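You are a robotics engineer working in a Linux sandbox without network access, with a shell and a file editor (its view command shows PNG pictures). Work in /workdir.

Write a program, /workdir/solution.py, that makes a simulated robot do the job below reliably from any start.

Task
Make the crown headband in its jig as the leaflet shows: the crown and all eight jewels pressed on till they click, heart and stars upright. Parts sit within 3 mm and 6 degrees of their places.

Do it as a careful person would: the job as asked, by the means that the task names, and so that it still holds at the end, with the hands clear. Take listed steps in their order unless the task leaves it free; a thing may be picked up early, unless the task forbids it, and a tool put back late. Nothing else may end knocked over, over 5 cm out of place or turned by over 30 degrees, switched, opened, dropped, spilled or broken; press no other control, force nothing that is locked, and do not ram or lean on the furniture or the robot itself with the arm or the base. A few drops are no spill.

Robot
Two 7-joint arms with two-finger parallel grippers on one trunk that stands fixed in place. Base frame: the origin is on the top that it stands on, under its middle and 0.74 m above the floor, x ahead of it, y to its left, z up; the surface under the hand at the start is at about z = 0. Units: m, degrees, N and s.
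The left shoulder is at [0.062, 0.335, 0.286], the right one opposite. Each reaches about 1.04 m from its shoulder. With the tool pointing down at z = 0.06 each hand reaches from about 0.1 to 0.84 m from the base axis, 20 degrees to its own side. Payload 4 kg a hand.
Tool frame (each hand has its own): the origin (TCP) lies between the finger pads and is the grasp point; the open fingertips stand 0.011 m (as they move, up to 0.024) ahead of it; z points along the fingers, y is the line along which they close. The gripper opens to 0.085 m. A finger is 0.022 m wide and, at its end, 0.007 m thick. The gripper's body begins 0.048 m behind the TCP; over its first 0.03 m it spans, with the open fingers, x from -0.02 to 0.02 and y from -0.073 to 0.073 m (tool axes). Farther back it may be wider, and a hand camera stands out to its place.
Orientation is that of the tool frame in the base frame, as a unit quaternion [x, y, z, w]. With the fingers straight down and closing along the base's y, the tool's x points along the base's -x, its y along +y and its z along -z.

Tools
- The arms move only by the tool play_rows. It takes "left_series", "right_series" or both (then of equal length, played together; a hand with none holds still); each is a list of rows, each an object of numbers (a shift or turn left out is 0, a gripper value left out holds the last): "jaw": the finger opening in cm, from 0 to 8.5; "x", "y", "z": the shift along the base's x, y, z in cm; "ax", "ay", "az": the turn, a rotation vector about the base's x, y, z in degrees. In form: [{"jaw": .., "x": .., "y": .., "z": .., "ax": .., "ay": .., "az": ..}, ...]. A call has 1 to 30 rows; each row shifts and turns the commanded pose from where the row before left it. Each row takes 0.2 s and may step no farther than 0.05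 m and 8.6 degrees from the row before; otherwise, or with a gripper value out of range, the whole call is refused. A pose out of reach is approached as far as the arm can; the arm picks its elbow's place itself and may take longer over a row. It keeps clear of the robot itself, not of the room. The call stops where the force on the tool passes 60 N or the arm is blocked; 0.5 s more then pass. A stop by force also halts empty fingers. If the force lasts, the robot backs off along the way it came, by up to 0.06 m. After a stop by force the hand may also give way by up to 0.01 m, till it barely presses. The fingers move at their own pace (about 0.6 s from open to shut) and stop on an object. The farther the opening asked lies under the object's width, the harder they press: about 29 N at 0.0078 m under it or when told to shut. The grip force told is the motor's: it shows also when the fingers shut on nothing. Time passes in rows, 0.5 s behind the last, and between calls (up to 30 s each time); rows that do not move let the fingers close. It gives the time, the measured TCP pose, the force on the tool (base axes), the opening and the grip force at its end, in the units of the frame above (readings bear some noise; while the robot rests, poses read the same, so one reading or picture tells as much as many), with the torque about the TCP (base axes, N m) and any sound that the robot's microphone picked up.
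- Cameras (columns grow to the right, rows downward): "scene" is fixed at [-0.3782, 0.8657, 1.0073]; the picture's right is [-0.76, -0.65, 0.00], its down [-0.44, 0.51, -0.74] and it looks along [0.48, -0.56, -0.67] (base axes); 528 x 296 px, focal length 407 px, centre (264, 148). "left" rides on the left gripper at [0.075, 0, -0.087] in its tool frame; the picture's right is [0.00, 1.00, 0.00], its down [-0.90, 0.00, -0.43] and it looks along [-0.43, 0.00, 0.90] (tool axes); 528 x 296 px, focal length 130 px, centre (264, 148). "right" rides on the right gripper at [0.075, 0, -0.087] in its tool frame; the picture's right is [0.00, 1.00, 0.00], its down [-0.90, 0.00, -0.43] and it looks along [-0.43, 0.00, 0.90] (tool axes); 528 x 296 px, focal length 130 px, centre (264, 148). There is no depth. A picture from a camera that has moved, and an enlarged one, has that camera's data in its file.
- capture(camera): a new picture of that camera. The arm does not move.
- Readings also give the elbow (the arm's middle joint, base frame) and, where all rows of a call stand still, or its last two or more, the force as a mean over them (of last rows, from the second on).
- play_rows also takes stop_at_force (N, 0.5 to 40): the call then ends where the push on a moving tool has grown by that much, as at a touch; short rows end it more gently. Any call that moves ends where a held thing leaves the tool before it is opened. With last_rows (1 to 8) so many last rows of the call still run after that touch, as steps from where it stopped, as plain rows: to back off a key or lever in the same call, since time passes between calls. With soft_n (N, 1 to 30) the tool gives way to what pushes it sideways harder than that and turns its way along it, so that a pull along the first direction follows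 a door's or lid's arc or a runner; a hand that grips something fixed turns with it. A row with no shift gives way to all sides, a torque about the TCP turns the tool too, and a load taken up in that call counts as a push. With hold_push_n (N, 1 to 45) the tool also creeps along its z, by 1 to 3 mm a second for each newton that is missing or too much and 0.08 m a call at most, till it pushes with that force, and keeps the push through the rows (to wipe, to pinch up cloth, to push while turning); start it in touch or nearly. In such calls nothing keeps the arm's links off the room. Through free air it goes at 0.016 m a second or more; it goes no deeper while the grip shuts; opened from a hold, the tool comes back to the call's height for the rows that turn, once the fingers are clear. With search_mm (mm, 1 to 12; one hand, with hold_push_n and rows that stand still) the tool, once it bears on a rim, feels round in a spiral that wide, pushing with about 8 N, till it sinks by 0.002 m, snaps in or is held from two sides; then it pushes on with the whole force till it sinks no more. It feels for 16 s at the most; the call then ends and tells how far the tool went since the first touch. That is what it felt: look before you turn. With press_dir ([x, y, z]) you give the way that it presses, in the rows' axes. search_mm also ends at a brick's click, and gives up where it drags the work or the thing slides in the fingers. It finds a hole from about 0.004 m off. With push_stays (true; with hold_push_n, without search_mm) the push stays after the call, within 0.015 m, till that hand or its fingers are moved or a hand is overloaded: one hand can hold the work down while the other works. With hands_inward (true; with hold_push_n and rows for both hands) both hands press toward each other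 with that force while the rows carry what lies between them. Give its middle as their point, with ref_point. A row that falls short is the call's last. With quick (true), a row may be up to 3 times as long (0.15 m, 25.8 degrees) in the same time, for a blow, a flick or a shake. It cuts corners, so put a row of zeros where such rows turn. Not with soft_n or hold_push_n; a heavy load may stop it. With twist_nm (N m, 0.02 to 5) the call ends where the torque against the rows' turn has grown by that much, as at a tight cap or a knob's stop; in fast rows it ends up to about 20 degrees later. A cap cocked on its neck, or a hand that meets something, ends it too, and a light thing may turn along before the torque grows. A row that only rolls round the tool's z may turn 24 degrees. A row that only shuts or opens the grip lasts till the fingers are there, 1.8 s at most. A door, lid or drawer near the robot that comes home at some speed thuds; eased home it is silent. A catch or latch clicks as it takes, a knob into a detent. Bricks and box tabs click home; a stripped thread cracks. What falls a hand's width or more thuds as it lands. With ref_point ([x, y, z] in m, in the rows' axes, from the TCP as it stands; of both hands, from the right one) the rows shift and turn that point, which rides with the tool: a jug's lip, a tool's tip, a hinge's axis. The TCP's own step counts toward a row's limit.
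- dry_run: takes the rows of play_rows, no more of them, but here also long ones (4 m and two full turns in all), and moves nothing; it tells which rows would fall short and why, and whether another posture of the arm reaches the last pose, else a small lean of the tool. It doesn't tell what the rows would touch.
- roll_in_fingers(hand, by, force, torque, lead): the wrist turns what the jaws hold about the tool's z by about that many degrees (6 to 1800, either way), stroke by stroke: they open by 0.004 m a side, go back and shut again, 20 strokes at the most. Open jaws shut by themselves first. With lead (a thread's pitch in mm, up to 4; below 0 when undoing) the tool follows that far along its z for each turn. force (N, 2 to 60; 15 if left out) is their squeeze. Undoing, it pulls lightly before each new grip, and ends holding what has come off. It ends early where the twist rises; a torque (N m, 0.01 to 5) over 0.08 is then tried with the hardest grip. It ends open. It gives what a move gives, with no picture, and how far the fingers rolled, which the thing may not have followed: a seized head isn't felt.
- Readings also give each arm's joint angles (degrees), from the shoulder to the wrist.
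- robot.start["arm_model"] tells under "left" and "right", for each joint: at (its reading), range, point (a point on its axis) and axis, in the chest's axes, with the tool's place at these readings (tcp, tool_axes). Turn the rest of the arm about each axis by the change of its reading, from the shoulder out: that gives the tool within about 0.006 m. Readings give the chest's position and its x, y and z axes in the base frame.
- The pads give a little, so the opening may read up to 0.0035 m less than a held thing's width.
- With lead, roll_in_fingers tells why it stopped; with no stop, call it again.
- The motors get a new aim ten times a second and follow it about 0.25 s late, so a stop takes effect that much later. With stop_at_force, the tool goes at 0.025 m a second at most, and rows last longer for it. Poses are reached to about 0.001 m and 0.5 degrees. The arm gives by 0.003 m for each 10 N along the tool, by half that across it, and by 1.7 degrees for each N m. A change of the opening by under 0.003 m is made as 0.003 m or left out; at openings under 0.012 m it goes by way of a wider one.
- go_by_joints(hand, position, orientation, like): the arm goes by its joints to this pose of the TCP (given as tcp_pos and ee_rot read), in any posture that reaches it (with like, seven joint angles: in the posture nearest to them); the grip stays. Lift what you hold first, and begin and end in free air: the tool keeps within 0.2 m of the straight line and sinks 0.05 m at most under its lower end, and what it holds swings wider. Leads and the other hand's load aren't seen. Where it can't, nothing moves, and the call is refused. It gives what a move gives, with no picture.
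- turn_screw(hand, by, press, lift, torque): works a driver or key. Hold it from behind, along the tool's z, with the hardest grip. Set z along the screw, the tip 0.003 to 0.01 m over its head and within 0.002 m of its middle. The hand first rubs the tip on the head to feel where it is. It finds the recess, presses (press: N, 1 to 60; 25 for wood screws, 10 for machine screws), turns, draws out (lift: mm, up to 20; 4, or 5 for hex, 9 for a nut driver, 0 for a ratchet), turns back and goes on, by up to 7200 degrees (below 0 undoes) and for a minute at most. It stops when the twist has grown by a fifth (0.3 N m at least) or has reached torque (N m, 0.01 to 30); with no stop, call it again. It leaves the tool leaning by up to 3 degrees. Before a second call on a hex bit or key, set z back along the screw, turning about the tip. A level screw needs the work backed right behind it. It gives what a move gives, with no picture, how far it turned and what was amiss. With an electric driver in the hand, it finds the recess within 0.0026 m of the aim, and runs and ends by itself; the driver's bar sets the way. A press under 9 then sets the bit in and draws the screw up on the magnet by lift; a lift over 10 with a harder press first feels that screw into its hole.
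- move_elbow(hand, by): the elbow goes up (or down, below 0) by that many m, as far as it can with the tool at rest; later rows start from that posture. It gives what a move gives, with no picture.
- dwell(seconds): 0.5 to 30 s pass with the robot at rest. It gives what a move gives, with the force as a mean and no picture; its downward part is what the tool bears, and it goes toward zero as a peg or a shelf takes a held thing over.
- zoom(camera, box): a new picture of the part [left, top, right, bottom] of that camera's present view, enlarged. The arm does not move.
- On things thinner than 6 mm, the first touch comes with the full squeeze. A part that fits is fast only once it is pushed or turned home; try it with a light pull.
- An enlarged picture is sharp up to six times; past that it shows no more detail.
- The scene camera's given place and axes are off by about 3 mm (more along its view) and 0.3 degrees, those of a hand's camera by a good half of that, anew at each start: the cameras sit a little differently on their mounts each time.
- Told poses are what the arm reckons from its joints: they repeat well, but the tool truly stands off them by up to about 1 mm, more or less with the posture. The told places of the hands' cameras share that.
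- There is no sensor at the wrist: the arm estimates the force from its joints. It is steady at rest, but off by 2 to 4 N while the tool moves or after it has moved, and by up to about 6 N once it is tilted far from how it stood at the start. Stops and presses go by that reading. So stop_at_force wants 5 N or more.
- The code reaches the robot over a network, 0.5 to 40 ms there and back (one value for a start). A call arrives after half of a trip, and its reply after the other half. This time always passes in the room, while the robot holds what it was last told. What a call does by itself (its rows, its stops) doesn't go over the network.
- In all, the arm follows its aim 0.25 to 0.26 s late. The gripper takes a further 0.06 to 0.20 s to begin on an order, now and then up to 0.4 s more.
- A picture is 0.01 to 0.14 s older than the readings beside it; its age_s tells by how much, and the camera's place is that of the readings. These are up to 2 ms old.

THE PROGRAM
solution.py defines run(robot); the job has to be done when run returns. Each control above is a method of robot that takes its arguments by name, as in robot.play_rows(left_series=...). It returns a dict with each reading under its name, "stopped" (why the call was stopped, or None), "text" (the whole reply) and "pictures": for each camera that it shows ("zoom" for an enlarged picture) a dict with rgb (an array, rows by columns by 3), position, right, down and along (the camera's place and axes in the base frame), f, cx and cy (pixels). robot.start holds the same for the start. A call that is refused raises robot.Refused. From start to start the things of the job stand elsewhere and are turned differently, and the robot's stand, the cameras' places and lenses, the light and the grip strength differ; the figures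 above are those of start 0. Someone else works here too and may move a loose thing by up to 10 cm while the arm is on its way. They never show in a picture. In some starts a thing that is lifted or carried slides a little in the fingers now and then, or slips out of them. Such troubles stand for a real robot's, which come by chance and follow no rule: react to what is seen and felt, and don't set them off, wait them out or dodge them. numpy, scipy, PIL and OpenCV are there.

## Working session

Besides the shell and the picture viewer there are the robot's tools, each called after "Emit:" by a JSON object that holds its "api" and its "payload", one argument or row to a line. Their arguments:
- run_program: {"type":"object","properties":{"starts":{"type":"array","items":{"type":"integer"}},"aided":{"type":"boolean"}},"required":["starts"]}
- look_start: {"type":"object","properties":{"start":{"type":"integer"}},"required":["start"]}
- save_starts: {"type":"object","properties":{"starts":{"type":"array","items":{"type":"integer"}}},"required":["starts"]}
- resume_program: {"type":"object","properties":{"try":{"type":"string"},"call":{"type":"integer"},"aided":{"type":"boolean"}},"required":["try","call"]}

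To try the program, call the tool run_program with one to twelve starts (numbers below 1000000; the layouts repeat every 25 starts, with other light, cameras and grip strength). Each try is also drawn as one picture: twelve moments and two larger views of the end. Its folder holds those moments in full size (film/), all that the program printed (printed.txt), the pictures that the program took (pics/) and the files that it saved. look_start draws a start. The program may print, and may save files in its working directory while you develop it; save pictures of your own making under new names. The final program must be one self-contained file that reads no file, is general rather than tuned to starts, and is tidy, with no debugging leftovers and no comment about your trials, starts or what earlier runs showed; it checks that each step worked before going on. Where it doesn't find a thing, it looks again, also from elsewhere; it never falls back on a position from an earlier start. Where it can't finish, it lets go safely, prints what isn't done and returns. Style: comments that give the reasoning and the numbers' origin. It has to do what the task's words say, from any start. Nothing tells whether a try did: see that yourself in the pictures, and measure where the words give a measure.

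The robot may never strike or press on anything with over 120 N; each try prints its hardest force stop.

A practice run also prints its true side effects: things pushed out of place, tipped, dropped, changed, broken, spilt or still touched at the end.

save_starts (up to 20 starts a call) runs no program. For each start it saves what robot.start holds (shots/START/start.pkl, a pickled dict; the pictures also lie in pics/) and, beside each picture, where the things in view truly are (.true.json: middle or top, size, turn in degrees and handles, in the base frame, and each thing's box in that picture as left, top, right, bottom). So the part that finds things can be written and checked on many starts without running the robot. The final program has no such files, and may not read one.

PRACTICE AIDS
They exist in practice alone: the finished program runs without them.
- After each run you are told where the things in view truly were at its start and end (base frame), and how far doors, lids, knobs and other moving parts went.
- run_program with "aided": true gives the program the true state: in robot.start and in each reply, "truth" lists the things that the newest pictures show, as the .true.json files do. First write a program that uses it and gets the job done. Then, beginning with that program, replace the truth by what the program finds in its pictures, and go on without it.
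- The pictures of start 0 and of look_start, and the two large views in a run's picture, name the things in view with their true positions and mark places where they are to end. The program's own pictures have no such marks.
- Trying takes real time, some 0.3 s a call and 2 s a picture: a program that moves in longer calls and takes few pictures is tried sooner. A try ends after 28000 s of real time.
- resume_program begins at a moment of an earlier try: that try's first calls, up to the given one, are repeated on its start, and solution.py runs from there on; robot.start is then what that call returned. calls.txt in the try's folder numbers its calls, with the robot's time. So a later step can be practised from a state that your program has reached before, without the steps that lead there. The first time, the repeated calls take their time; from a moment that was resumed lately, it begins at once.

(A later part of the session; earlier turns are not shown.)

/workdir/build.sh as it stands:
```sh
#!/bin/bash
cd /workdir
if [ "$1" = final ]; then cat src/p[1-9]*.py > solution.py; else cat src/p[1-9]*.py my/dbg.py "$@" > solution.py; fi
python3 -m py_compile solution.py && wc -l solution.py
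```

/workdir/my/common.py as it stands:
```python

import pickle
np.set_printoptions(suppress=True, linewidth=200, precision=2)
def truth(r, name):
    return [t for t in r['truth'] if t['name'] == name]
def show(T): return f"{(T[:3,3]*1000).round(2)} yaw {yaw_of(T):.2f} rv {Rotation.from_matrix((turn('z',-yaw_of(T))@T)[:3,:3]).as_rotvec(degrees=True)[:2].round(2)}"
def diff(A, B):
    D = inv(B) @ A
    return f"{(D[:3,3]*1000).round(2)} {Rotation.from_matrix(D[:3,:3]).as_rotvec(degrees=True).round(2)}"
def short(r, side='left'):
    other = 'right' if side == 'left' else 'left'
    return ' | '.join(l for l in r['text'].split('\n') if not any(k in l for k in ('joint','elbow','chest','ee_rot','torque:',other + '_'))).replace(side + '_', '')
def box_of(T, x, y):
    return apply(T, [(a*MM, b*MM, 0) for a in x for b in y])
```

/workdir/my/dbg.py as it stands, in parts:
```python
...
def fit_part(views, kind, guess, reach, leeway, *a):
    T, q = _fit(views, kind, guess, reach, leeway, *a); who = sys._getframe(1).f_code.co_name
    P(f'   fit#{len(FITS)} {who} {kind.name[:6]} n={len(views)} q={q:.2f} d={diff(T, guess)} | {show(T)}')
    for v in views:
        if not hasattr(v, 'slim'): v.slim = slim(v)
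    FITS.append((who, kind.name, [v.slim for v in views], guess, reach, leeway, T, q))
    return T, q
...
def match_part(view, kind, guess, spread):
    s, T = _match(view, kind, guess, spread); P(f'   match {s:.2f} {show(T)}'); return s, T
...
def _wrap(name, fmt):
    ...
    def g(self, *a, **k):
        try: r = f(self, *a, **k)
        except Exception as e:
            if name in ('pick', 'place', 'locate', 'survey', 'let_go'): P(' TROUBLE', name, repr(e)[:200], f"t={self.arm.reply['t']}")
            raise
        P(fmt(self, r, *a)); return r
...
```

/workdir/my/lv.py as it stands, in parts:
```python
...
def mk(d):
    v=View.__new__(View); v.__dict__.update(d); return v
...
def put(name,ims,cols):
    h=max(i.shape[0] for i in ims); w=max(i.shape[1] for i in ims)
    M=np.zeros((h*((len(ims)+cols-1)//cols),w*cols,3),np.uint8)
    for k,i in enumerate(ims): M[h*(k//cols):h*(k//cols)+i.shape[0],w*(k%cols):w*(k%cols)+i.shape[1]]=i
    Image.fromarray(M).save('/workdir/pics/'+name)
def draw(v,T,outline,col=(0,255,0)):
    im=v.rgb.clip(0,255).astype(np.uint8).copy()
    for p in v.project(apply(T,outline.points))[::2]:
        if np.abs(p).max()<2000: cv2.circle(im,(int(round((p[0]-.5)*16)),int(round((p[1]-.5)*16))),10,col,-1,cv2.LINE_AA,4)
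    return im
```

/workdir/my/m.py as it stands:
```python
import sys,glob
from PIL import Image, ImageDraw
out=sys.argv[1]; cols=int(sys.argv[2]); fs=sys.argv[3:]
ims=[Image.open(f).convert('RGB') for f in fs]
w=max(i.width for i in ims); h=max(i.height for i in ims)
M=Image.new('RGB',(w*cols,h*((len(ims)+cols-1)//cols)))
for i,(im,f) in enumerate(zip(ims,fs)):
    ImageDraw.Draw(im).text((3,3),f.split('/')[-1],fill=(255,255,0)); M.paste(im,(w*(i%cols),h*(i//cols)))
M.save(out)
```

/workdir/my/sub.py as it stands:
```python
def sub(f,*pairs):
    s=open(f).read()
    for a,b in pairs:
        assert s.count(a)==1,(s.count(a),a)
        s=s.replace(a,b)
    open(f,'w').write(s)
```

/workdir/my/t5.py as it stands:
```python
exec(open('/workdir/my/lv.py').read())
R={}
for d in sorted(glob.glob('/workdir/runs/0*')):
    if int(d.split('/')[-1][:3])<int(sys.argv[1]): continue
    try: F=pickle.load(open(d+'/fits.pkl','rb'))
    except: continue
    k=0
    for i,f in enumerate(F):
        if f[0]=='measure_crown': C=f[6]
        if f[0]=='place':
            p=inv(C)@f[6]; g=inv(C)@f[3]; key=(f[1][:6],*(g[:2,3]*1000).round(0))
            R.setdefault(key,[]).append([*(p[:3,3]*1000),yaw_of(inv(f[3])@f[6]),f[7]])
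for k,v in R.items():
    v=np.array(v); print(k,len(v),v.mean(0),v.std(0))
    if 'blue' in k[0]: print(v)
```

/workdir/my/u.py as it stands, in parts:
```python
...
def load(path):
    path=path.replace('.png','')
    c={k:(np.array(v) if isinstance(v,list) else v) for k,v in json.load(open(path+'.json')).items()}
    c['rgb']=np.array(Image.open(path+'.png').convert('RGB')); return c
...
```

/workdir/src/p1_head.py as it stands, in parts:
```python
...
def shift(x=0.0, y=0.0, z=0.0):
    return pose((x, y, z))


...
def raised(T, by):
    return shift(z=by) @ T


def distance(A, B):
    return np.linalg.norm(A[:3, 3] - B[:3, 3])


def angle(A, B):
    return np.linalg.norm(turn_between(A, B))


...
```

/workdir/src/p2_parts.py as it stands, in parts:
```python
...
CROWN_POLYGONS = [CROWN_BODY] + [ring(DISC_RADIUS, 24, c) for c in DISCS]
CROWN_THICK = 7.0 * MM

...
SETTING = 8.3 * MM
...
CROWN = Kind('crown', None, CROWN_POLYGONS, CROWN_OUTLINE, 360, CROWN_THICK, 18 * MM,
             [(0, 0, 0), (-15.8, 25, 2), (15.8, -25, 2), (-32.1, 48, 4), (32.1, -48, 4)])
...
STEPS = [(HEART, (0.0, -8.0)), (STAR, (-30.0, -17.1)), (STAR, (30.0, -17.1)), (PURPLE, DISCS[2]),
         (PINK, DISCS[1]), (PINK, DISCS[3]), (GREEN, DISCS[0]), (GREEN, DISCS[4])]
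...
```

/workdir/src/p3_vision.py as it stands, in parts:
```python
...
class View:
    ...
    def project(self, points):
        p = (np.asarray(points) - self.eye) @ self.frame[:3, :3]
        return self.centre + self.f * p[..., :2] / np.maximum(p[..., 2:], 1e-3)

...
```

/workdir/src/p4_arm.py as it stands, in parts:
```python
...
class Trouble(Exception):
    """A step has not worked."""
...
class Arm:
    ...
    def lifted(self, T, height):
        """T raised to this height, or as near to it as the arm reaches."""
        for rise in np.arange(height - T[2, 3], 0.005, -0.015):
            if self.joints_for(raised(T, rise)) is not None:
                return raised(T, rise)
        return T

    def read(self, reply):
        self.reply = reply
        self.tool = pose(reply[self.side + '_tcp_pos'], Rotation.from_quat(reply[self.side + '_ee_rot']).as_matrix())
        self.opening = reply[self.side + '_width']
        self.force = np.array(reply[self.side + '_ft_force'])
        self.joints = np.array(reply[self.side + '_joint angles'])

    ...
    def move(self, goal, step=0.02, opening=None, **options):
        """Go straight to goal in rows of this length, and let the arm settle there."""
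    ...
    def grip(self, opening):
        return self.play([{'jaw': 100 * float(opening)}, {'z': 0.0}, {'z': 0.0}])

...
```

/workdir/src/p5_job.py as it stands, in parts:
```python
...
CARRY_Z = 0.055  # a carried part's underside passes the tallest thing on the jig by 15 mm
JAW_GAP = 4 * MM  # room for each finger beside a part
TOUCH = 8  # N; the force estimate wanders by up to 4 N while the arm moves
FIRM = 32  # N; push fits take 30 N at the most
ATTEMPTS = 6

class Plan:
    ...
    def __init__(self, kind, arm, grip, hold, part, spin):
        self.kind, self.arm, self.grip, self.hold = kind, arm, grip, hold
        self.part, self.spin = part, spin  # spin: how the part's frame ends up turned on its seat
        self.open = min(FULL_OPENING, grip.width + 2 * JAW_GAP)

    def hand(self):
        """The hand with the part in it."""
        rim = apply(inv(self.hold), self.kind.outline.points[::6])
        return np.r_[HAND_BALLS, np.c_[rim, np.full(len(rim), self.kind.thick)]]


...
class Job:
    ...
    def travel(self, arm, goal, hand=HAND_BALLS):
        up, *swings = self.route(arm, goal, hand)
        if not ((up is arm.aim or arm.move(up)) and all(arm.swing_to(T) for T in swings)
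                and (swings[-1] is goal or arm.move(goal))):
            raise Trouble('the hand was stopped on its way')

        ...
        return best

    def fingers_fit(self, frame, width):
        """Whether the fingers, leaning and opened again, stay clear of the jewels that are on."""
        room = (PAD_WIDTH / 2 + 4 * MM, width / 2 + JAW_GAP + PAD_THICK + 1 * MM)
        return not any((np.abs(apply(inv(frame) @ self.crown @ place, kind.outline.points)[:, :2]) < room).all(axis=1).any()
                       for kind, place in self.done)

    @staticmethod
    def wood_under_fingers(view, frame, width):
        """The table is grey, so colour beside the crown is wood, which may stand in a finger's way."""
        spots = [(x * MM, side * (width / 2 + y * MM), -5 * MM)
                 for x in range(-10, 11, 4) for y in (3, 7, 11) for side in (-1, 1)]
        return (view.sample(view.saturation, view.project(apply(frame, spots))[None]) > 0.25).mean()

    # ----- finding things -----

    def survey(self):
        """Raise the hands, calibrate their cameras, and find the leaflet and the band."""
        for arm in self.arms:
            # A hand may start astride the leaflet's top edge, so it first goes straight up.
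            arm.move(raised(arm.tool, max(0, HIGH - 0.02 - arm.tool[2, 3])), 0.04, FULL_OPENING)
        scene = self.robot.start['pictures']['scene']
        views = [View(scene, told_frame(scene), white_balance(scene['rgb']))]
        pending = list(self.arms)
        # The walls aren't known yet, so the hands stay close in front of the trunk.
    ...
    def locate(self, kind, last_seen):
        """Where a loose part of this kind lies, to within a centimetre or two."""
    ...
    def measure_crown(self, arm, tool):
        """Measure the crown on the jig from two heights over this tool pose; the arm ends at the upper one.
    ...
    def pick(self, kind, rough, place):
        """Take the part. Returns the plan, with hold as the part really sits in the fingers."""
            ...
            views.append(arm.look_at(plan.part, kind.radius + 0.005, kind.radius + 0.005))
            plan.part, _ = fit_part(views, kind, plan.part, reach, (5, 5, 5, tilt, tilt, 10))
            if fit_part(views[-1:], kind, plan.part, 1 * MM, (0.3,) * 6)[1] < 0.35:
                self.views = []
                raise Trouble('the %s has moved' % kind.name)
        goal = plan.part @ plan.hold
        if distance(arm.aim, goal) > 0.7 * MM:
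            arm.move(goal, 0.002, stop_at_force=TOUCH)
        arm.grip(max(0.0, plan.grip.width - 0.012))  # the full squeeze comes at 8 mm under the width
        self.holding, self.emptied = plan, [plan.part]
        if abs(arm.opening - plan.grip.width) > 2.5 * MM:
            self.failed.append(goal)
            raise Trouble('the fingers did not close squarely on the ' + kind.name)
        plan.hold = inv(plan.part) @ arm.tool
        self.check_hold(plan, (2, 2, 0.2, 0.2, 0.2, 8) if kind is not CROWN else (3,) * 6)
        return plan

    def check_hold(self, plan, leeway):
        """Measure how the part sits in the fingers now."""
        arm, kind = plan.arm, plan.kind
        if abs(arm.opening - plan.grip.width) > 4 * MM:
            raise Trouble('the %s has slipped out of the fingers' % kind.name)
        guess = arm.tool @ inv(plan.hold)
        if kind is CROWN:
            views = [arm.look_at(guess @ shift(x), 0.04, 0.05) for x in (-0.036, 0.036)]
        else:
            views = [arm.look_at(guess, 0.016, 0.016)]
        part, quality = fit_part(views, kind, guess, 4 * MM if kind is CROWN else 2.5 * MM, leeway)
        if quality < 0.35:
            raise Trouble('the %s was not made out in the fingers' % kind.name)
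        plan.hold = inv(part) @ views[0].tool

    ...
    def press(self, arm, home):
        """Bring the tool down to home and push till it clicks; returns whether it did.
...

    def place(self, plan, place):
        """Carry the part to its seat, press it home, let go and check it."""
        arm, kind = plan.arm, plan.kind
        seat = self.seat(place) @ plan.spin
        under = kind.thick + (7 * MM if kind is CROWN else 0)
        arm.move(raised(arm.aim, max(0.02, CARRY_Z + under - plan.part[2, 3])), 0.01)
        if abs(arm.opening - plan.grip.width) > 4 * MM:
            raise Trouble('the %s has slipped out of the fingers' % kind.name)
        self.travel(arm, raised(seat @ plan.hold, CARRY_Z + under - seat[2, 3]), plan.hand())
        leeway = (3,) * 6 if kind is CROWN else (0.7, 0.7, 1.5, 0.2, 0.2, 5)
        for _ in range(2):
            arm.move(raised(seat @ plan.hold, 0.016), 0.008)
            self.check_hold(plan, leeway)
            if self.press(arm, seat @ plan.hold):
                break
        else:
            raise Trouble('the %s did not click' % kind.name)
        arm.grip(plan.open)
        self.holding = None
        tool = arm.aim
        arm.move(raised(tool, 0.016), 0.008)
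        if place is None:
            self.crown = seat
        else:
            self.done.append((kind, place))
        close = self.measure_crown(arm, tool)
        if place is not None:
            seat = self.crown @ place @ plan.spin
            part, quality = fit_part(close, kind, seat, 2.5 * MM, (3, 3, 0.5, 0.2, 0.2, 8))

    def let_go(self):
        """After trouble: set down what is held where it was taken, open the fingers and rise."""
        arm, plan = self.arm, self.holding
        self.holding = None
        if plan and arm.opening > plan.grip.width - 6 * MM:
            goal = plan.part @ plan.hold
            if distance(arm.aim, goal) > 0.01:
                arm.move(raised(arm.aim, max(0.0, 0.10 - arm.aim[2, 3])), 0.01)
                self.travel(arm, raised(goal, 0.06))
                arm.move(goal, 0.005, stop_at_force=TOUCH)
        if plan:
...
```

```bash
cd /workdir && python3 - <<'E'
import sys; sys.path.insert(0,'my')
from sub import sub
s=open('src/p5_job.py').read()
a=s.index('    def place(self')
s=s[:a]+'''    def place(self, plan, place):
        """Carry the part to its seat, press it home and let go."""
        arm, kind = plan.arm, plan.kind
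        seat = self.seat(place) @ plan.spin
        height = CARRY_Z + kind.thick + (PEGS if kind is CROWN else 0)
        arm.move(raised(arm.aim, max(0.02, height - plan.part[2, 3])), 0.01)
        self.check_opening(plan)
        self.travel(arm, raised(seat @ plan.hold, height - seat[2, 3]), plan.hand())
        leeway = (3,) * 6 if kind is CROWN else (0.7, 0.7, 1.5, 0.2, 0.2, 5)
        # A socket takes its stud from about 1 mm off; after a miss, try that far to each side.
        for x, y in ((0, 0), (0, 0), (1, 0), (-1, 0), (0, 1), (0, -1)):
            arm.move(raised(seat @ plan.hold, 0.016), 0.008)
            self.check_hold(plan, leeway)
            if self.press(arm, seat @ plan.hold @ shift(x * MM, y * MM)):
                break
            sunk = plan.depth - plan.hold[2, 3]
            if sunk > 1.2 * MM:
                # The part has slid up between the fingers, so their tips bear first: take it higher.
                arm.grip(plan.open)
                arm.move(raised(arm.aim, sunk), 0.003)
                arm.grip(plan.shut)
                plan.hold = raised(plan.hold, sunk)
        else:
            self.measured_from = None
            raise Trouble('the %s did not click' % kind.name)
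        arm.grip(plan.open)
        self.holding = self.measured_from = None
        if place is None:
            self.crown = seat
        else:
            self.done.append((kind, place))

    def inspect(self, plan, place):
        """Rise from a part that has clicked and see that it sits in its place."""
        arm, kind, tool = plan.arm, plan.kind, plan.arm.aim
        arm.move(raised(tool, 0.016), 0.008)
        close = self.measure_crown(arm, tool)
        if place is None:
            seat, part = self.seat(place), self.crown
        else:
            seat = self.seat(place) @ plan.spin
            if match_part(close[0], kind, seat, 0.005)[0] < 0.3:
                self.done.pop()
                raise Trouble('the %s is not on the crown' % kind.name)
            part, _ = fit_part(close, kind, seat, 2.5 * MM, (3, 3, 0.5, 0.2, 0.2, 8))
        if distance(part, seat) > 3 * MM or (kind.symmetry > 36 and angle(part, seat) > 6):
            print('The %s has clicked, but does not look straight.' % kind.name)

    def let_go(self):
        """After trouble: set down what is held where it was taken, open the fingers and rise."""
        arm, plan, self.holding = self.arm, self.holding, None
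        if plan and arm.opening > plan.grip.width - 6 * MM:
            goal = plan.part @ plan.hold
            if distance(arm.aim, goal) > 0.01:
                arm.move(arm.lifted(arm.aim, goal[2, 3] + CARRY_Z), 0.01)
                try:
                    self.travel(arm, raised(goal, CARRY_Z), plan.hand())
                except (Trouble, self.robot.Refused):
                    goal = raised(arm.aim, goal[2, 3] - arm.aim[2, 3])
                arm.move(raised(goal, -1 * MM), 0.005, stop_at_force=TOUCH)
        if plan:
            arm.grip(plan.open)
            self.views = []
        arm.move(arm.lifted(arm.aim, 0.12), 0.01)
        arm.grip(FULL_OPENING)

    def attach(self, kind, place):
        """Put one part on, trying again after trouble; returns whether it is on."""
        last_seen, self.failed, count = self.tab, [], len(self.done)
        for _ in range(ATTEMPTS):
            try:
                last_seen = self.locate(kind, last_seen)
                plan = self.pick(kind, last_seen, place)
                self.place(plan, place)
                self.inspect(plan, place)
            except (Trouble, self.robot.Refused) as trouble:
                print('Trouble:', trouble)
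                self.let_go()
            if self.crown is not None if place is None else len(self.done) > count:
                return True
        return False


def run(robot):
    job = Job(robot)
    to_do = [(CROWN, None)] + [(kind, shift(x * MM, y * MM, SETTING)) for kind, (x, y) in STEPS]
    try:
        job.survey()
        while to_do and job.attach(*to_do[0]):
            to_do.pop(0)
    except (Trouble, robot.Refused) as trouble:
        print('Trouble:', trouble)
    job.arm.move(job.arm.lifted(job.arm.aim, 0.18))
    if to_do:
        print('Not done:', ', '.join(kind.name for kind, _ in to_do))
    else:
        print('The crown and all eight jewels have clicked into their places.')
'''
open('src/p5_job.py','w').write(s)
sub('src/p5_job.py',
('''        self.open = min(FULL_OPENING, grip.width + 2 * JAW_GAP)
''','''        self.depth = hold[2, 3]  # as planned; hold itself follows what is measured
        self.open = min(FULL_OPENING, grip.width + 2 * JAW_GAP)
        self.shut = max(0.0, grip.width - 0.012)  # the full squeeze comes at 8 mm under the width
'''),
("arm.grip(max(0.0, plan.grip.width - 0.012))  # the full squeeze comes at 8 mm under the width","arm.grip(plan.shut)"),
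('''    def check_hold(self, plan, leeway):
        """Measure how the part sits in the fingers now."""
        arm, kind = plan.arm, plan.kind
        if abs(arm.opening - plan.grip.width) > 4 * MM:
            raise Trouble('the %s has slipped out of the fingers' % kind.name)
''','''    @staticmethod
    def check_opening(plan):
        if abs(plan.arm.opening - plan.grip.width) > 4 * MM:
            raise Trouble('the %s has slipped out of the fingers' % plan.kind.name)

    def check_hold(self, plan, leeway):
        """Measure how the part sits in the fingers now."""
        arm, kind = plan.arm, plan.kind
        self.check_opening(plan)
'''),
("ATTEMPTS = 6","ATTEMPTS = 8"))
sub('src/p2_parts.py',("CROWN_THICK = 7.0 * MM","CROWN_THICK, PEGS = 7.0 * MM, 7.0 * MM"))
sub('my/dbg.py',("('pick', 'place', 'locate', 'survey', 'let_go')","('pick', 'place', 'locate', 'survey', 'let_go', 'inspect')"))
sub('my/t5.py',("f[0]=='place'","f[0] in('place','inspect')"))
E
./build.sh
```

```text
1300 solution.py
```

Emit:
{"api": "run_program", "payload": {
  "starts": [0,9,13,14,17,18]
}}

```text
start 0: the program ran to its end; ended at 353 s after 339 calls; force stops 0; side effects: none; picture: runs/018_start0/film.png
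truly, at the start (base frame, m): gold crown middle [0.283, 0.426, 0.007], turned -109.0 degrees; blue star jewel middle [0.229, -0.02, 0.01], turned -46.0 degrees; pink round jewel middle [0.235, -0.132, 0.01], turned -51.0 degrees; purple round jewel middle [0.254, -0.064, 0.01], turned -60.0 degrees; green round jewel middle [0.279, -0.107, 0.01], turned -60.0 degrees; leaflet middle [0.486, 0.293, 0.133], turned -88.0 degrees; jewel tray middle [0.21, -0.089, 0.005], turned -60.0 degrees
truly, at the end (base frame, m): gold crown middle [0.226, 0.197, 0.023], turned -92.0 degrees; red heart jewel middle [0.215, 0.197, 0.033], turned -93.0 degrees; blue star jewel middle [0.209, 0.228, 0.033], turned -21.0 degrees; blue star jewel middle [0.208, 0.167, 0.033], turned -89.0 degrees; green round jewel middle [0.229, 0.137, 0.033], turned -55.0 degrees; pink round jewel middle [0.249, 0.228, 0.033], turned -20.0 degrees; purple round jewel middle [0.261, 0.196, 0.033], turned -57.0 degrees; pink round jewel middle [0.248, 0.164, 0.033], turned -15.0 degrees; green round jewel middle [0.232, 0.257, 0.033], turned -20.0 degrees; pink headband middle [0.147, 0.199, 0.016], turned -91.0 degrees; jewel tray middle [0.21, -0.089, 0.005], turned -60.0 degrees; leaflet middle [0.486, 0.293, 0.133], turned -88.0 degrees
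The crown and all eight jewels have clicked into their places.

start 9: the program ran to its end; ended at 422 s after 380 calls; force stops 0; side effects: none; picture: runs/018_start9/film.png
truly, at the start (base frame, m): gold crown middle [0.113, -0.138, 0.019], turned 122.0 degrees; red heart jewel middle [0.364, -0.524, 0.01], turned 7.0 degrees; blue star jewel middle [0.332, -0.459, 0.01], turned -4.0 degrees; blue star jewel middle [0.397, -0.585, 0.01], turned -38.0 degrees; green round jewel middle [0.301, -0.555, 0.01], turned -18.0 degrees; pink round jewel middle [0.412, -0.538, 0.01], turned -9.0 degrees; purple round jewel middle [0.38, -0.475, 0.01], turned -18.0 degrees; pink round jewel middle [0.349, -0.571, 0.01], turned 2.0 degrees; green round jewel middle [0.427, -0.491, 0.01], turned -18.0 degrees; leaflet middle [0.356, -0.063, 0.133], turned -40.0 degrees; jewel tray middle [0.364, -0.523, 0.005], turned -18.0 degrees; pink headband middle [0.246, -0.32, 0.016], turned -45.0 degrees
truly, at the end (base frame, m): gold crown middle [0.3, -0.262, 0.023], turned -42.0 degrees; red heart jewel middle [0.292, -0.27, 0.033], turned -43.0 degrees; blue star jewel middle [0.309, -0.295, 0.033], turned 30.0 degrees; blue star jewel middle [0.264, -0.254, 0.033], turned 28.0 degrees; green round jewel middle [0.258, -0.218, 0.033], turned 63.0 degrees; pink round jewel middle [0.338, -0.267, 0.033], turned 29.0 degrees; purple round jewel middle [0.324, -0.236, 0.033], turned 28.0 degrees; pink round jewel middle [0.291, -0.224, 0.033], turned 55.0 degrees; green round jewel middle [0.347, -0.299, 0.033], turned 29.0 degrees; pink headband middle [0.246, -0.32, 0.016], turned -43.0 degrees; leaflet middle [0.356, -0.063, 0.133], turned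 -40.0 degrees; jewel tray middle [0.364, -0.523, 0.005], turned -18.0 degrees
The crown and all eight jewels have clicked into their places.

start 13: the program ran to its end; ended at 355 s after 338 calls; force stops 0; side effects: none; picture: runs/018_start13/film.png
truly, at the start (base frame, m): gold crown middle [0.146, -0.056, 0.007], turned 82.0 degrees; red heart jewel middle [0.393, -0.476, 0.01], turned -6.0 degrees; blue star jewel middle [0.376, -0.406, 0.01], turned -17.0 degrees; blue star jewel middle [0.411, -0.543, 0.01], turned -51.0 degrees; green round jewel middle [0.324, -0.492, 0.01], turned -31.0 degrees; pink round jewel middle [0.436, -0.501, 0.01], turned -22.0 degrees; purple round jewel middle [0.419, -0.433, 0.01], turned -31.0 degrees; pink round jewel middle [0.367, -0.518, 0.01], turned -11.0 degrees; green round jewel middle [0.461, -0.458, 0.01], turned -31.0 degrees; leaflet middle [0.48, -0.102, 0.133], turned -46.0 degrees; jewel tray middle [0.393, -0.475, 0.005], turned -31.0 degrees; pink headband middle [0.211, -0.284, 0.016], turned -45.0 degrees
truly, at the end (base frame, m): gold crown middle [0.266, -0.227, 0.023], turned -44.0 degrees; red heart jewel middle [0.259, -0.235, 0.033], turned -42.0 degrees; blue star jewel middle [0.274, -0.261, 0.033], turned 28.0 degrees; blue star jewel middle [0.231, -0.219, 0.033], turned 27.0 degrees; green round jewel middle [0.312, -0.266, 0.033], turned 28.0 degrees; pink round jewel middle [0.258, -0.189, 0.033], turned 31.0 degrees; purple round jewel middle [0.29, -0.202, 0.033], turned 29.0 degrees; pink round jewel middle [0.304, -0.233, 0.033], turned 28.0 degrees; green round jewel middle [0.226, -0.183, 0.033], turned 29.0 degrees; pink headband middle [0.211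, -0.284, 0.016], turned -44.0 degrees; leaflet middle [0.48, -0.102, 0.133], turned -46.0 degrees; jewel tray middle [0.393, -0.475, 0.005], turned -31.0 degrees
The crown and all eight jewels have clicked into their places.

start 14: the program ran to its end; ended at 649 s after 501 calls; force stops 0; side effects: none; picture: runs/018_start14/film.png
truly, at the start (base frame, m): gold crown middle [0.07, -0.114, 0.017], turned -129.0 degrees; red heart jewel middle [0.456, -0.506, 0.01], turned -41.0 degrees; blue star jewel middle [0.483, -0.439, 0.01], turned -52.0 degrees; blue star jewel middle [0.432, -0.571, 0.01], turned -86.0 degrees; green round jewel middle [0.39, -0.48, 0.01], turned -66.0 degrees; pink round jewel middle [0.476, -0.551, 0.01], turned -57.0 degrees; purple round jewel middle [0.502, -0.485, 0.01], turned -66.0 degrees; pink round jewel middle [0.41, -0.525, 0.01], turned -46.0 degrees; green round jewel middle [0.522, -0.531, 0.01], turned -66.0 degrees; leaflet middle [0.501, -0.163, 0.133], turned -39.0 degrees; jewel tray middle [0.456, -0.505, 0.005], turned -66.0 degrees
truly, at the end (base frame, m): gold crown middle [0.3, -0.266, 0.027], turned -45.0 degrees; red heart jewel middle [0.293, -0.273, 0.038], turned -46.0 degrees; blue star jewel middle [0.266, -0.256, 0.038], turned 26.0 degrees; blue star jewel middle [0.483, -0.484, 0.01], turned -137.0 degrees; green round jewel middle [0.39, -0.48, 0.01], turned -66.0 degrees; pink round jewel middle [0.476, -0.551, 0.01], turned -57.0 degrees; purple round jewel middle [0.512, -0.486, 0.01], turned -41.0 degrees; pink round jewel middle [0.41, -0.525, 0.01], turned -46.0 degrees; green round jewel middle [0.522, -0.531, 0.01], turned -66.0 degrees; pink headband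 middle [0.244, -0.322, 0.027], turned -45.0 degrees; leaflet middle [0.501, -0.163, 0.133], turned -39.0 degrees; jewel tray middle [0.456, -0.505, 0.005], turned -66.0 degrees
Trouble: the red heart has moved
Trouble: the hand was stopped on its way
Trouble: something is in the way of the fingers at the blue star
Trouble: the blue star did not click
Trouble: the blue star did not click
Trouble: the crown was not made out on the jig
Trouble: the crown was not made out on the jig
Trouble: the crown was not made out on the jig
Trouble: the crown was not made out on the jig
Trouble: the crown was not made out on the jig
Not done: blue star, purple round jewel, pink round jewel, pink round jewel, green round jewel, green round jewel

start 17: the program ran to its end; ended at 511 s after 296 calls; force stops 0; side effects: none; picture: runs/018_start17/film.png
truly, at the start (base frame, m): gold crown middle [0.196, 0.249, 0.017], turned -125.0 degrees; red heart jewel middle [0.228, -0.286, 0.01], turned -62.0 degrees; blue star jewel middle [0.277, -0.233, 0.01], turned -73.0 degrees; blue star jewel middle [0.183, -0.339, 0.01], turned -107.0 degrees; green round jewel middle [0.177, -0.239, 0.01], turned -87.0 degrees; pink round jewel middle [0.232, -0.336, 0.01], turned -78.0 degrees; purple round jewel middle [0.279, -0.283, 0.01], turned -87.0 degrees; pink round jewel middle [0.179, -0.289, 0.01], turned -67.0 degrees; green round jewel middle [0.282, -0.333, 0.01], turned -87.0 degrees; leaflet middle [0.501, -0.073, 0.133], turned -91.0 degrees; jewel tray middle [0.229, -0.286, 0.005], turned -87.0 degrees; pink headband middle [0.148, 0.0, 0.016], turned -90.0 degrees
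truly, at the end (base frame, m): gold crown middle [0.226, 0.0, 0.023], turned -90.0 degrees; red heart jewel middle [0.216, 0.0, 0.033], turned -89.0 degrees; blue star jewel middle [0.174, -0.309, 0.01], turned 14.0 degrees; pink headband middle [0.147, 0.0, 0.016], turned -90.0 degrees; jewel tray middle [0.229, -0.286, 0.005], turned -87.0 degrees
Trouble: the hand was stopped on its way
Trouble: the hand was stopped on its way
Trouble: no blue star is to be seen
Trouble: no blue star is to be seen
Trouble: no blue star is to be seen
Trouble: no blue star is to be seen
Trouble: no blue star is to be seen
Trouble: no blue star is to be seen
Not done: blue star, blue star, purple round jewel, pink round jewel, pink round jewel, green round jewel, green round jewel

start 18: the program ran to its end; ended at 360 s after 338 calls; force stops 0; side effects: none; picture: runs/018_start18/film.png
truly, at the start (base frame, m): red heart jewel middle [0.392, -0.461, 0.01], turned -21.0 degrees; blue star jewel middle [0.395, -0.388, 0.01], turned -32.0 degrees; blue star jewel middle [0.391, -0.53, 0.01], turned -66.0 degrees; green round jewel middle [0.322, -0.458, 0.01], turned -46.0 degrees; pink round jewel middle [0.427, -0.496, 0.01], turned -37.0 degrees; purple round jewel middle [0.428, -0.425, 0.01], turned -46.0 degrees; pink round jewel middle [0.356, -0.494, 0.01], turned -26.0 degrees; green round jewel middle [0.463, -0.461, 0.01], turned -46.0 degrees; leaflet middle [0.468, -0.121, 0.133], turned -38.0 degrees; jewel tray middle [0.392, -0.46, 0.005], turned -46.0 degrees; pink headband middle [0.246, -0.32, 0.016], turned -45.0 degrees
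truly, at the end (base frame, m): gold crown middle [0.301, -0.262, 0.023], turned -44.0 degrees; red heart jewel middle [0.293, -0.27, 0.033], turned -44.0 degrees; blue star jewel middle [0.265, -0.254, 0.033], turned 28.0 degrees; blue star jewel middle [0.31, -0.296, 0.033], turned -43.0 degrees; green round jewel middle [0.26, -0.218, 0.033], turned -7.0 degrees; pink round jewel middle [0.293, -0.224, 0.033], turned 28.0 degrees; purple round jewel middle [0.325, -0.237, 0.033], turned -7.0 degrees; pink round jewel middle [0.339, -0.268, 0.033], turned 28.0 degrees; green round jewel middle [0.347, -0.301, 0.033], turned -9.0 degrees; pink headband middle [0.246, -0.319, 0.016], turned -44.0 degrees; leaflet middle [0.468, -0.121, 0.133], turned -38.0 degrees; jewel tray middle [0.392, -0.46, 0.005], turned -46.0 degrees
Trouble: the blue star has moved
The crown and all eight jewels have clicked into their places.
```

```bash
cd /workdir && python3 my/sum.py 018 | cut -c1-1100; python3 my/m.py pics/a.png 2 runs/018_start17/film/*{06,08,11}* runs/018_start14/film/*{06,08,11}* 2>&1 | tail -1; ls runs/018_start17/film
```

```text
0 cro r3/7 ok-0.6 | red r0/0 q0.48@check_h ok-0.7 | blu r0/0 ok-0.8 | blu r0/6 slip[1.3,-0.1,1.2][0,0,0] ok0.3 | pur r0/0 ok-0.6 | pin r0/3 q0.47@check_h ok-0.3 | pin r0/3 slip[0.9,0.2,-1.9][0,0,-4] ok-2.2 | gre r0/0 slip[0.5,0.1,-1.5][0,0,0] q0.53@check_h ok-2.2 | gre r0/0 slip[0.1,0.2,0.1][0,0,-3] ok-1.6
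9 cro l4/14 MISS-0.4 slip[0.3,1.1,2.9][-1,-1,1] MISS2.2 MISS4.4 slip[-0.1,0.3,2.7][1,-2,0] ok0.7 | red r0/3 slip[0.9,-0.0,1.1][0,0,1] ok2. | blu r0/6 ok0.6 | blu r0/0 ok-0.2 | pur r0/0 ok1.1 | pin r0/0 slip[-0.7,-0.2,-2.2][0,0,13] ok-1.1 | pin r0/0 ok1.1 | gre r0/6 slip[0.2,0.3,-1.0][0,0,4] ok-0.9 | gre r0/0 ok0.5
13 cro l2/5 ok-0.1 | red r1/6 MISS3.4 ok2.1 | blu r0/9 slip[-1.3,0.0,0.8][0,0,0] ok1.8 | blu r0/9 ok1.6 | pur r0/0 ok1.6 | pin r0/3 slip[0.1,0.1,-0.2][0,0,-4] ok0.8 | pin r0/0 ok1.2 | gre r0/6 ok-0.7 | gre r0/0 ok0.5
14 cro l0/12 ok0.1 | red r0/3 q0.5@pick q0.0@pick T:the red heart has moved | red r0/3 slip[1.3,0.1,1.6][0,0,-1] ok1.4 | blu r0/6 T:the hand was stopped on its way | blu r0/6 ok1.3 | blu l0/0 !!["stopped in row 7 (left hand): the force on the tool changed by as mu T:something is in the way of the fingers at the blue star | blu l0/0 MISS5.4 MISS1.7 slip[-0.5,0.2,1.4][0,0,0] MISS3.2 MISS3. MISS3.3 MISS2.6 T:the blue star did not click | blu l0/0 MISS5.5 MISS5.6 MISS5.5 MISS6.1 MISS5.9 MISS6.2 T:the blue star did not click !!["stopped in row 13 (left hand): the force on the tool changed by as m | blu l0/0 q0.42@measure T:the crown was not made out on the jig | blu l0/0 q0.43@measure T:the crown was not made out on the jig | blu l0/0 q0.42@measure T:the crown was not made out on the jig | blu l0/0 q0.4@measure T:the crown was not made out on the jig | blu l0/0 q0.42@measure T:the crown was not made out on the jig
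17 cro r0/12 ok-0.3 | red l0/0 slip[0.7,-0.1,1.0][0,0,-2] ok1.1 | blu l0/0 T:the hand was stopped on its way | blu l0/0 T:the hand was stopped on its way T:no blue star is to be seen T:no blue star is to be seen T:no blue star is to be seen T:no blue star is to be seen T:no blue star is to be seen T:no blue star is to be seen
18 cro r0/13 ok-0.5 | red r0/3 ok0.5 | blu r0/6 q0.5@pick q0.0@pick T:the blue star has moved | blu r0/6 ok-0.6 | blu r0/0 ok-0.1 | pur r0/0 slip[-0.7,-0.1,1.1][0,0,-1] ok0.3 | pin r0/0 ok0.5 | pin r0/0 slip[-1.0,-0.3,1.6][0,0,0] ok0.4 | gre r0/3 ok0. | gre r0/0 ok-1.9
00_0s.png
01_36s.png
02_54s.png
03_83s.png
04_107s.png
05_130s.png
06_165s.png
07_197s.png
08_255s.png
09_334s.png
10_407s.png
11_511s.png
```

```bash
cd /workdir && grep -n '' runs/018_start17/log.txt | sed -n '/== blue/,$p' | cut -c1-200 | grep -v 'n=1 q=[01].[90]' | head -32; echo; grep -n '' runs/018_start14/log.txt | sed -n '/== blue/,$p' | cut -c1-170 | grep -v 'n=1 q=[01].[90]\| aim ' | sed -n '16,50p'
```

```text
52:== blue star t=117.7 [ 180.8 -338.9   12.3] yaw 36.0 tilt 0.0
53:  plan left across 0 tool [ 181.4 -338.    30. ] yaw -36.0 tilt 0.0 spin 0 gap [24, 68]
54:   match 0.92 [ 181.5 -338.2   12.3] yaw 36.0 tilt 0.0
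56:  plan left across 0 tool [ 182.  -337.3   29.2] yaw -35.2 tilt 0.0 spin 0 gap [24, 68]
57:   fit#19 pick blue s n=2 q=1.00 d=[0.9  0.01 2.43] [ 0.02 -0.04  0.12] | [ 182.1 -338.7   13.9] yaw -35.1 tilt 0.0
59:   fit#21 pick blue s n=3 q=1.00 d=[-0.08 -0.02 -0.19] [ 0.02  0.02 -0.  ] | [ 182.  -338.6   13.7] yaw -35.1 tilt 0.1
62:  picked w 20.8/20.3 grip 40.3
63: TROUBLE place Trouble('the hand was stopped on its way') t=132.3
64:  let go
65:== blue star t=145.8 [ 274.8 -234.9   12.3] yaw 36.0 tilt 0.0
66:  plan left across 0 tool [ 275.8 -235.2   30. ] yaw -108.0 tilt 0.0 spin 0 gap [54, 68]
67:   match 0.73 [ 276.2 -232.8   12.3] yaw -0.0 tilt 0.0
69:  plan left across 0 tool [ 277.5 -232.3   29.6] yaw -72.8 tilt 0.1 spin 0 gap [54, 68]
70:   fit#25 pick blue s n=2 q=1.00 d=[ 0.36 -0.28  1.11] [-0.01  0.01 -0.2 ] | [ 276.3 -233.    13. ] yaw -73.0 tilt 0.1
72:   fit#27 pick blue s n=3 q=1.00 d=[-0.01 -0.   -0.02] [0.03 0.05 0.05] | [ 276.3 -233.    13. ] yaw -72.9 tilt 0.1
74:   fit#29 check_hold blue s n=1 q=0.85 d=[-0.    0.42  0.01] [ 0.    0.06 -0.22] | [ 276.7 -232.9   13. ] yaw -73.1 tilt 0.2
75:  picked w 20.8/20.3 grip 40.5
76: TROUBLE place Trouble('the hand was stopped on its way') t=165.5
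77:  let go
78: TROUBLE locate Trouble('no blue star is to be seen') t=218.0
79:  let go
80: TROUBLE locate Trouble('no blue star is to be seen') t=276.3
81:  let go
82: TROUBLE locate Trouble('no blue star is to be seen') t=334.4
83:  let go
84: TROUBLE locate Trouble('no blue star is to be seen') t=392.4
85:  let go
86: TROUBLE locate Trouble('no blue star is to be seen') t=450.4
87:  let go
88: TROUBLE locate Trouble('no blue star is to be seen') t=508.3
89:  let go

86:   fit#30 pick blue s n=3 q=0.95 d=[-0.1  -0.06  0.17] [ 0.06 -0.02  0.14] | [ 481.9 -439.3   13.5] yaw 91.7 tilt 0.1
87:   fit#31 pick blue s n=1 q=0.86 d=[ 0.04 -0.06 -0.03] [ 0.14 -0.12  0.03] | [ 481.9 -439.3   13.4] yaw 91.7 tilt 0.3
89:  picked w 20.7/20.3 grip 34.4
90:   fit#33 check_hold blue s n=1 q=0.76 d=[-0.89  0.    0.96] [ 0.01 -0.11  0.3 ] | [ 266.4 -255.6   53.5] yaw 171.6 tilt 0.1
91:    home [ 267.3 -256.7   53.6] q [ 14.6  21.3  -1.3 140.8  -5.1  23.3 -19.3]
97:    PRESS True [-0.2  0.1  1.3]
98:  placed t=193.6
99:   fit#34 measure_crown crown n=2 q=0.71 d=[-1.   -0.66 -0.11] [-0.    0.    0.37] | [ 298.  -263.9   27.8] yaw -44.2 tilt 0.0
100:   match 0.81 [ 264.6 -255.3   36.1] yaw 30.0 tilt 0.0
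101:   fit#35 inspect blue s n=2 q=0.86 d=[ 0.2  -0.05  0.18] [ 0.01 -0.06 -0.83] | [ 264.4 -255.2   36.2] yaw 171.0 tilt 0.1
102:== blue star t=207.8 [ 255.4 -229.6   12.3] yaw 36.0 tilt 0.0
103:  plan left across 0 tool [ 254.4 -230.    30. ] yaw -72.0 tilt 0.0 spin 144 gap [52, 67]
104:   fit#36 measure_crown crown n=2 q=0.81 d=[ 0.09  0.58 -0.02] [ 0.01 -0.03 -0.11] | [ 298.5 -263.6   27.7] yaw -44.3 tilt 0.0
105:   match 0.77 [ 263.1 -248.5   12.3] yaw 30.0 tilt 0.0
107:  plan left across 0 tool [ 263.7 -254.5   51.7] yaw -80.9 tilt 0.1 spin 144 gap [54, 67]
108:   fit#38 pick blue s n=2 q=0.88 d=[-0.64 -0.07  2.23] [ 0.03 -0.04 -0.12] | [ 264.9 -254.9   36.2] yaw 99.0 tilt 0.1
109:   fit#39 pick blue s n=1 q=0.75 d=[-0.08  0.01  0.1 ] [ 0.06 -0.07 -0.13] | [ 264.9 -255.    36.3] yaw 98.8 tilt 0.2
110:   !! pick 228.9 ["stopped in row 7 (left hand): the force on the tool changed by as much as was asked; the commanded pose now lies on the row's line, as far along as
111: TROUBLE pick Trouble('something is in the way of the fingers at the blue star') t=228.9
112:  let go
113:== blue star t=278.7 [ 257.4 -229.6   12.3] yaw 36.0 tilt 0.0
114:  plan left across 0 tool [ 256.4 -230.    30. ] yaw -72.0 tilt 0.0 spin 144 gap [52, 67]
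115:   match 0.76 [ 263.7 -249.9   12.3] yaw 24.0 tilt 0.0
117:  plan left across 0 tool [ 266.4 -254.6   51.9] yaw -45.0 tilt 0.1 spin 0 gap [55, 67]
118:   fit#41 pick blue s n=2 q=0.90 d=[ 0.76 -0.41  2.97] [-0.03 -0.    0.03] | [ 265.9 -256.2   37.1] yaw -45.0 tilt 0.1
119:   fit#42 pick blue s n=1 q=0.80 d=[ 0.02 -0.07 -0.01] [-0.04  0.02  0.06] | [ 265.8 -256.3   37.1] yaw -44.9 tilt 0.1
120:   fit#43 pick blue s n=3 q=0.85 d=[-0.04  0.02 -0.14] [-0.    0.02  0.04] | [ 265.8 -256.2   37. ] yaw -44.9 tilt 0.1
121:   fit#44 pick blue s n=1 q=0.74 d=[ 0.03 -0.   -0.08] [0.07 0.06 0.02] | [ 265.9 -256.2   36.9] yaw -44.9 tilt 0.2
122:   fit#45 check_hold blue s n=1 q=0.83 d=[-0.    0.03 -0.04] [0.02 0.   0.  ] | [ 265.9 -256.1   36.9] yaw -44.9 tilt 0.1
123:  picked w 20.7/20.3 grip 35.2
124:   fit#46 check_hold blue s n=1 q=0.73 d=[-0.63 -0.04 -0.68] [ 0.   -0.02  0.12] | [ 307.6 -296.4   51.6] yaw -44.3 tilt 0.3
125:    home [ 308.7 -295.8   55. ] q [ 68.2  62.7  -0.2  45.6   0.2  71.6 -24. ]
132:    PRESS False [ 0.2 -0.6  5.4]
133:   fit#47 check_hold blue s n=1 q=0.65 d=[ 0.18  0.01 -0.51] [-0.    0.02 -1.9 ] | [ 307.5 -296.7   51.1] yaw -46.2 tilt 0.2
134:    home [ 308.5 -295.7   55.5] q [ 67.9  63.   -0.5  45.    0.   72.1 -23.7]
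```

View /workdir/pics/a.png

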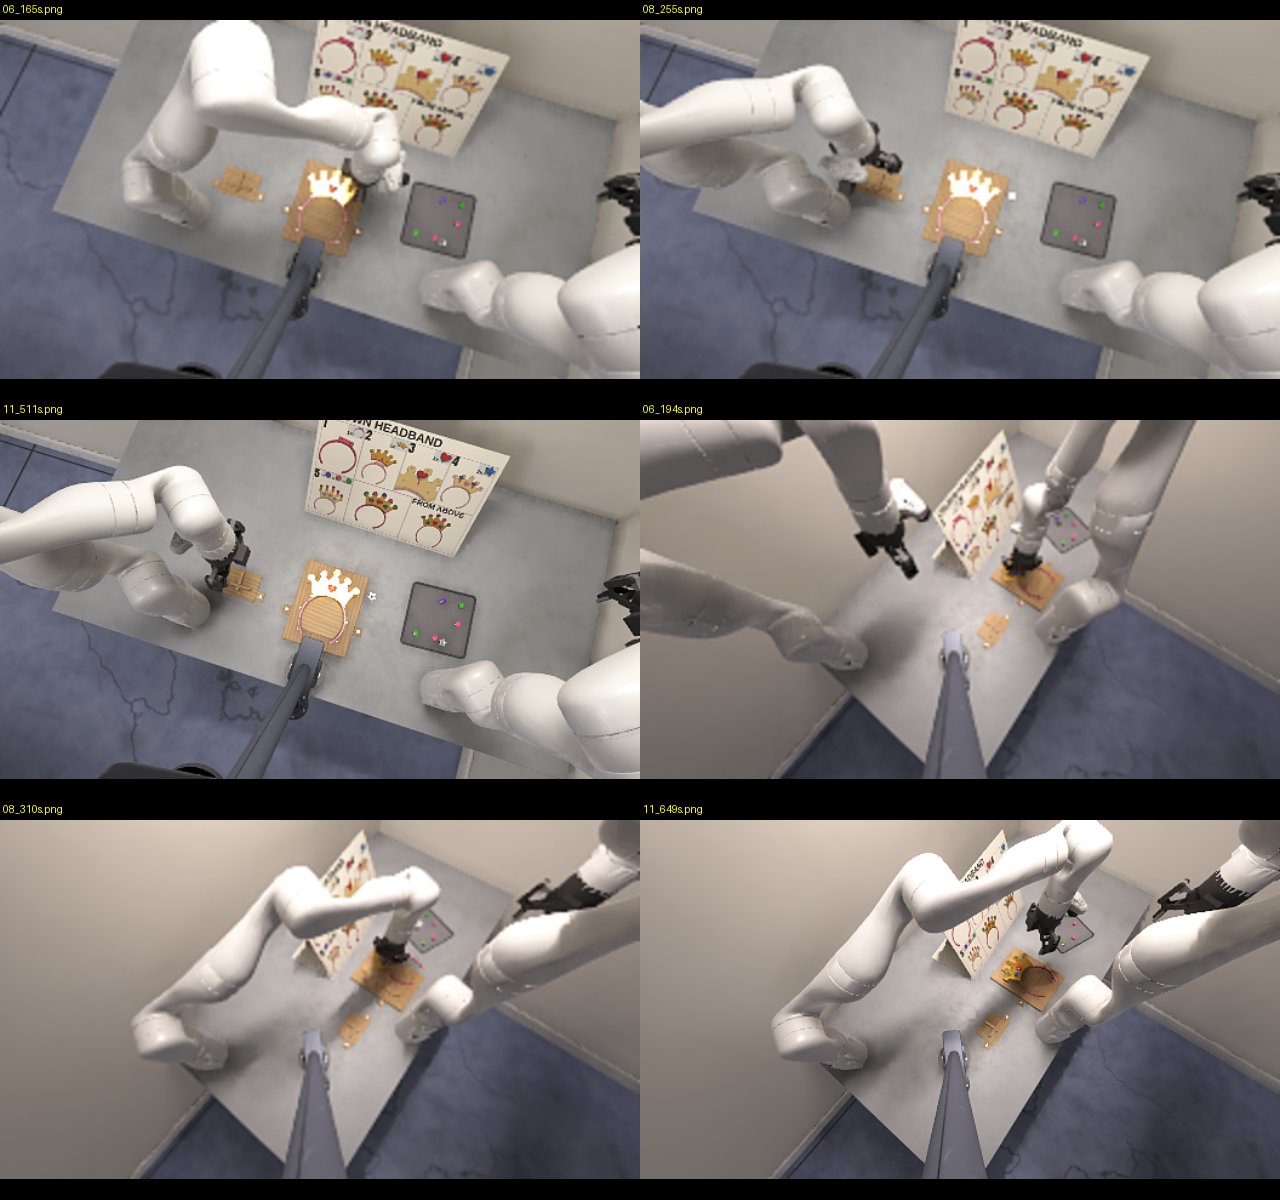

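```bash
cd /workdir && cat > my/t6.py <<'E'
exec(open('/workdir/my/lv.py').read())
K={k.name:k for k in JEWELS+[CROWN]}
ims=[]
for d,want in (('018_start0',('red','pink','green')),('018_start13',('blue',)),('018_start14',('red',)),('018_start9',('pink',))):
    F=pickle.load(open(f'/workdir/runs/{d}/fits.pkl','rb')); seen=set()
    for i,f in enumerate(F):
        if f[0]=='check_hold' and F[i-1][0]=='check_hold' and F[i-2][0]=='pick' and f[1].split()[0] in want and f[1] not in seen:
            seen.add(f[1])
            for g in (F[i-1],f):
                im=draw(mk(g[2][0]),g[6],K[f[1]].outline); u=mk(g[2][0]).project(g[6][:3,3]).astype(int)
                ims.append(cv2.resize(im[max(0,u[1]-95):u[1]+105,u[0]-110:u[0]+110],(286,260)))
put('a.png',ims,4)
E
python3 my/t6.py
```

```text
(no output)
```

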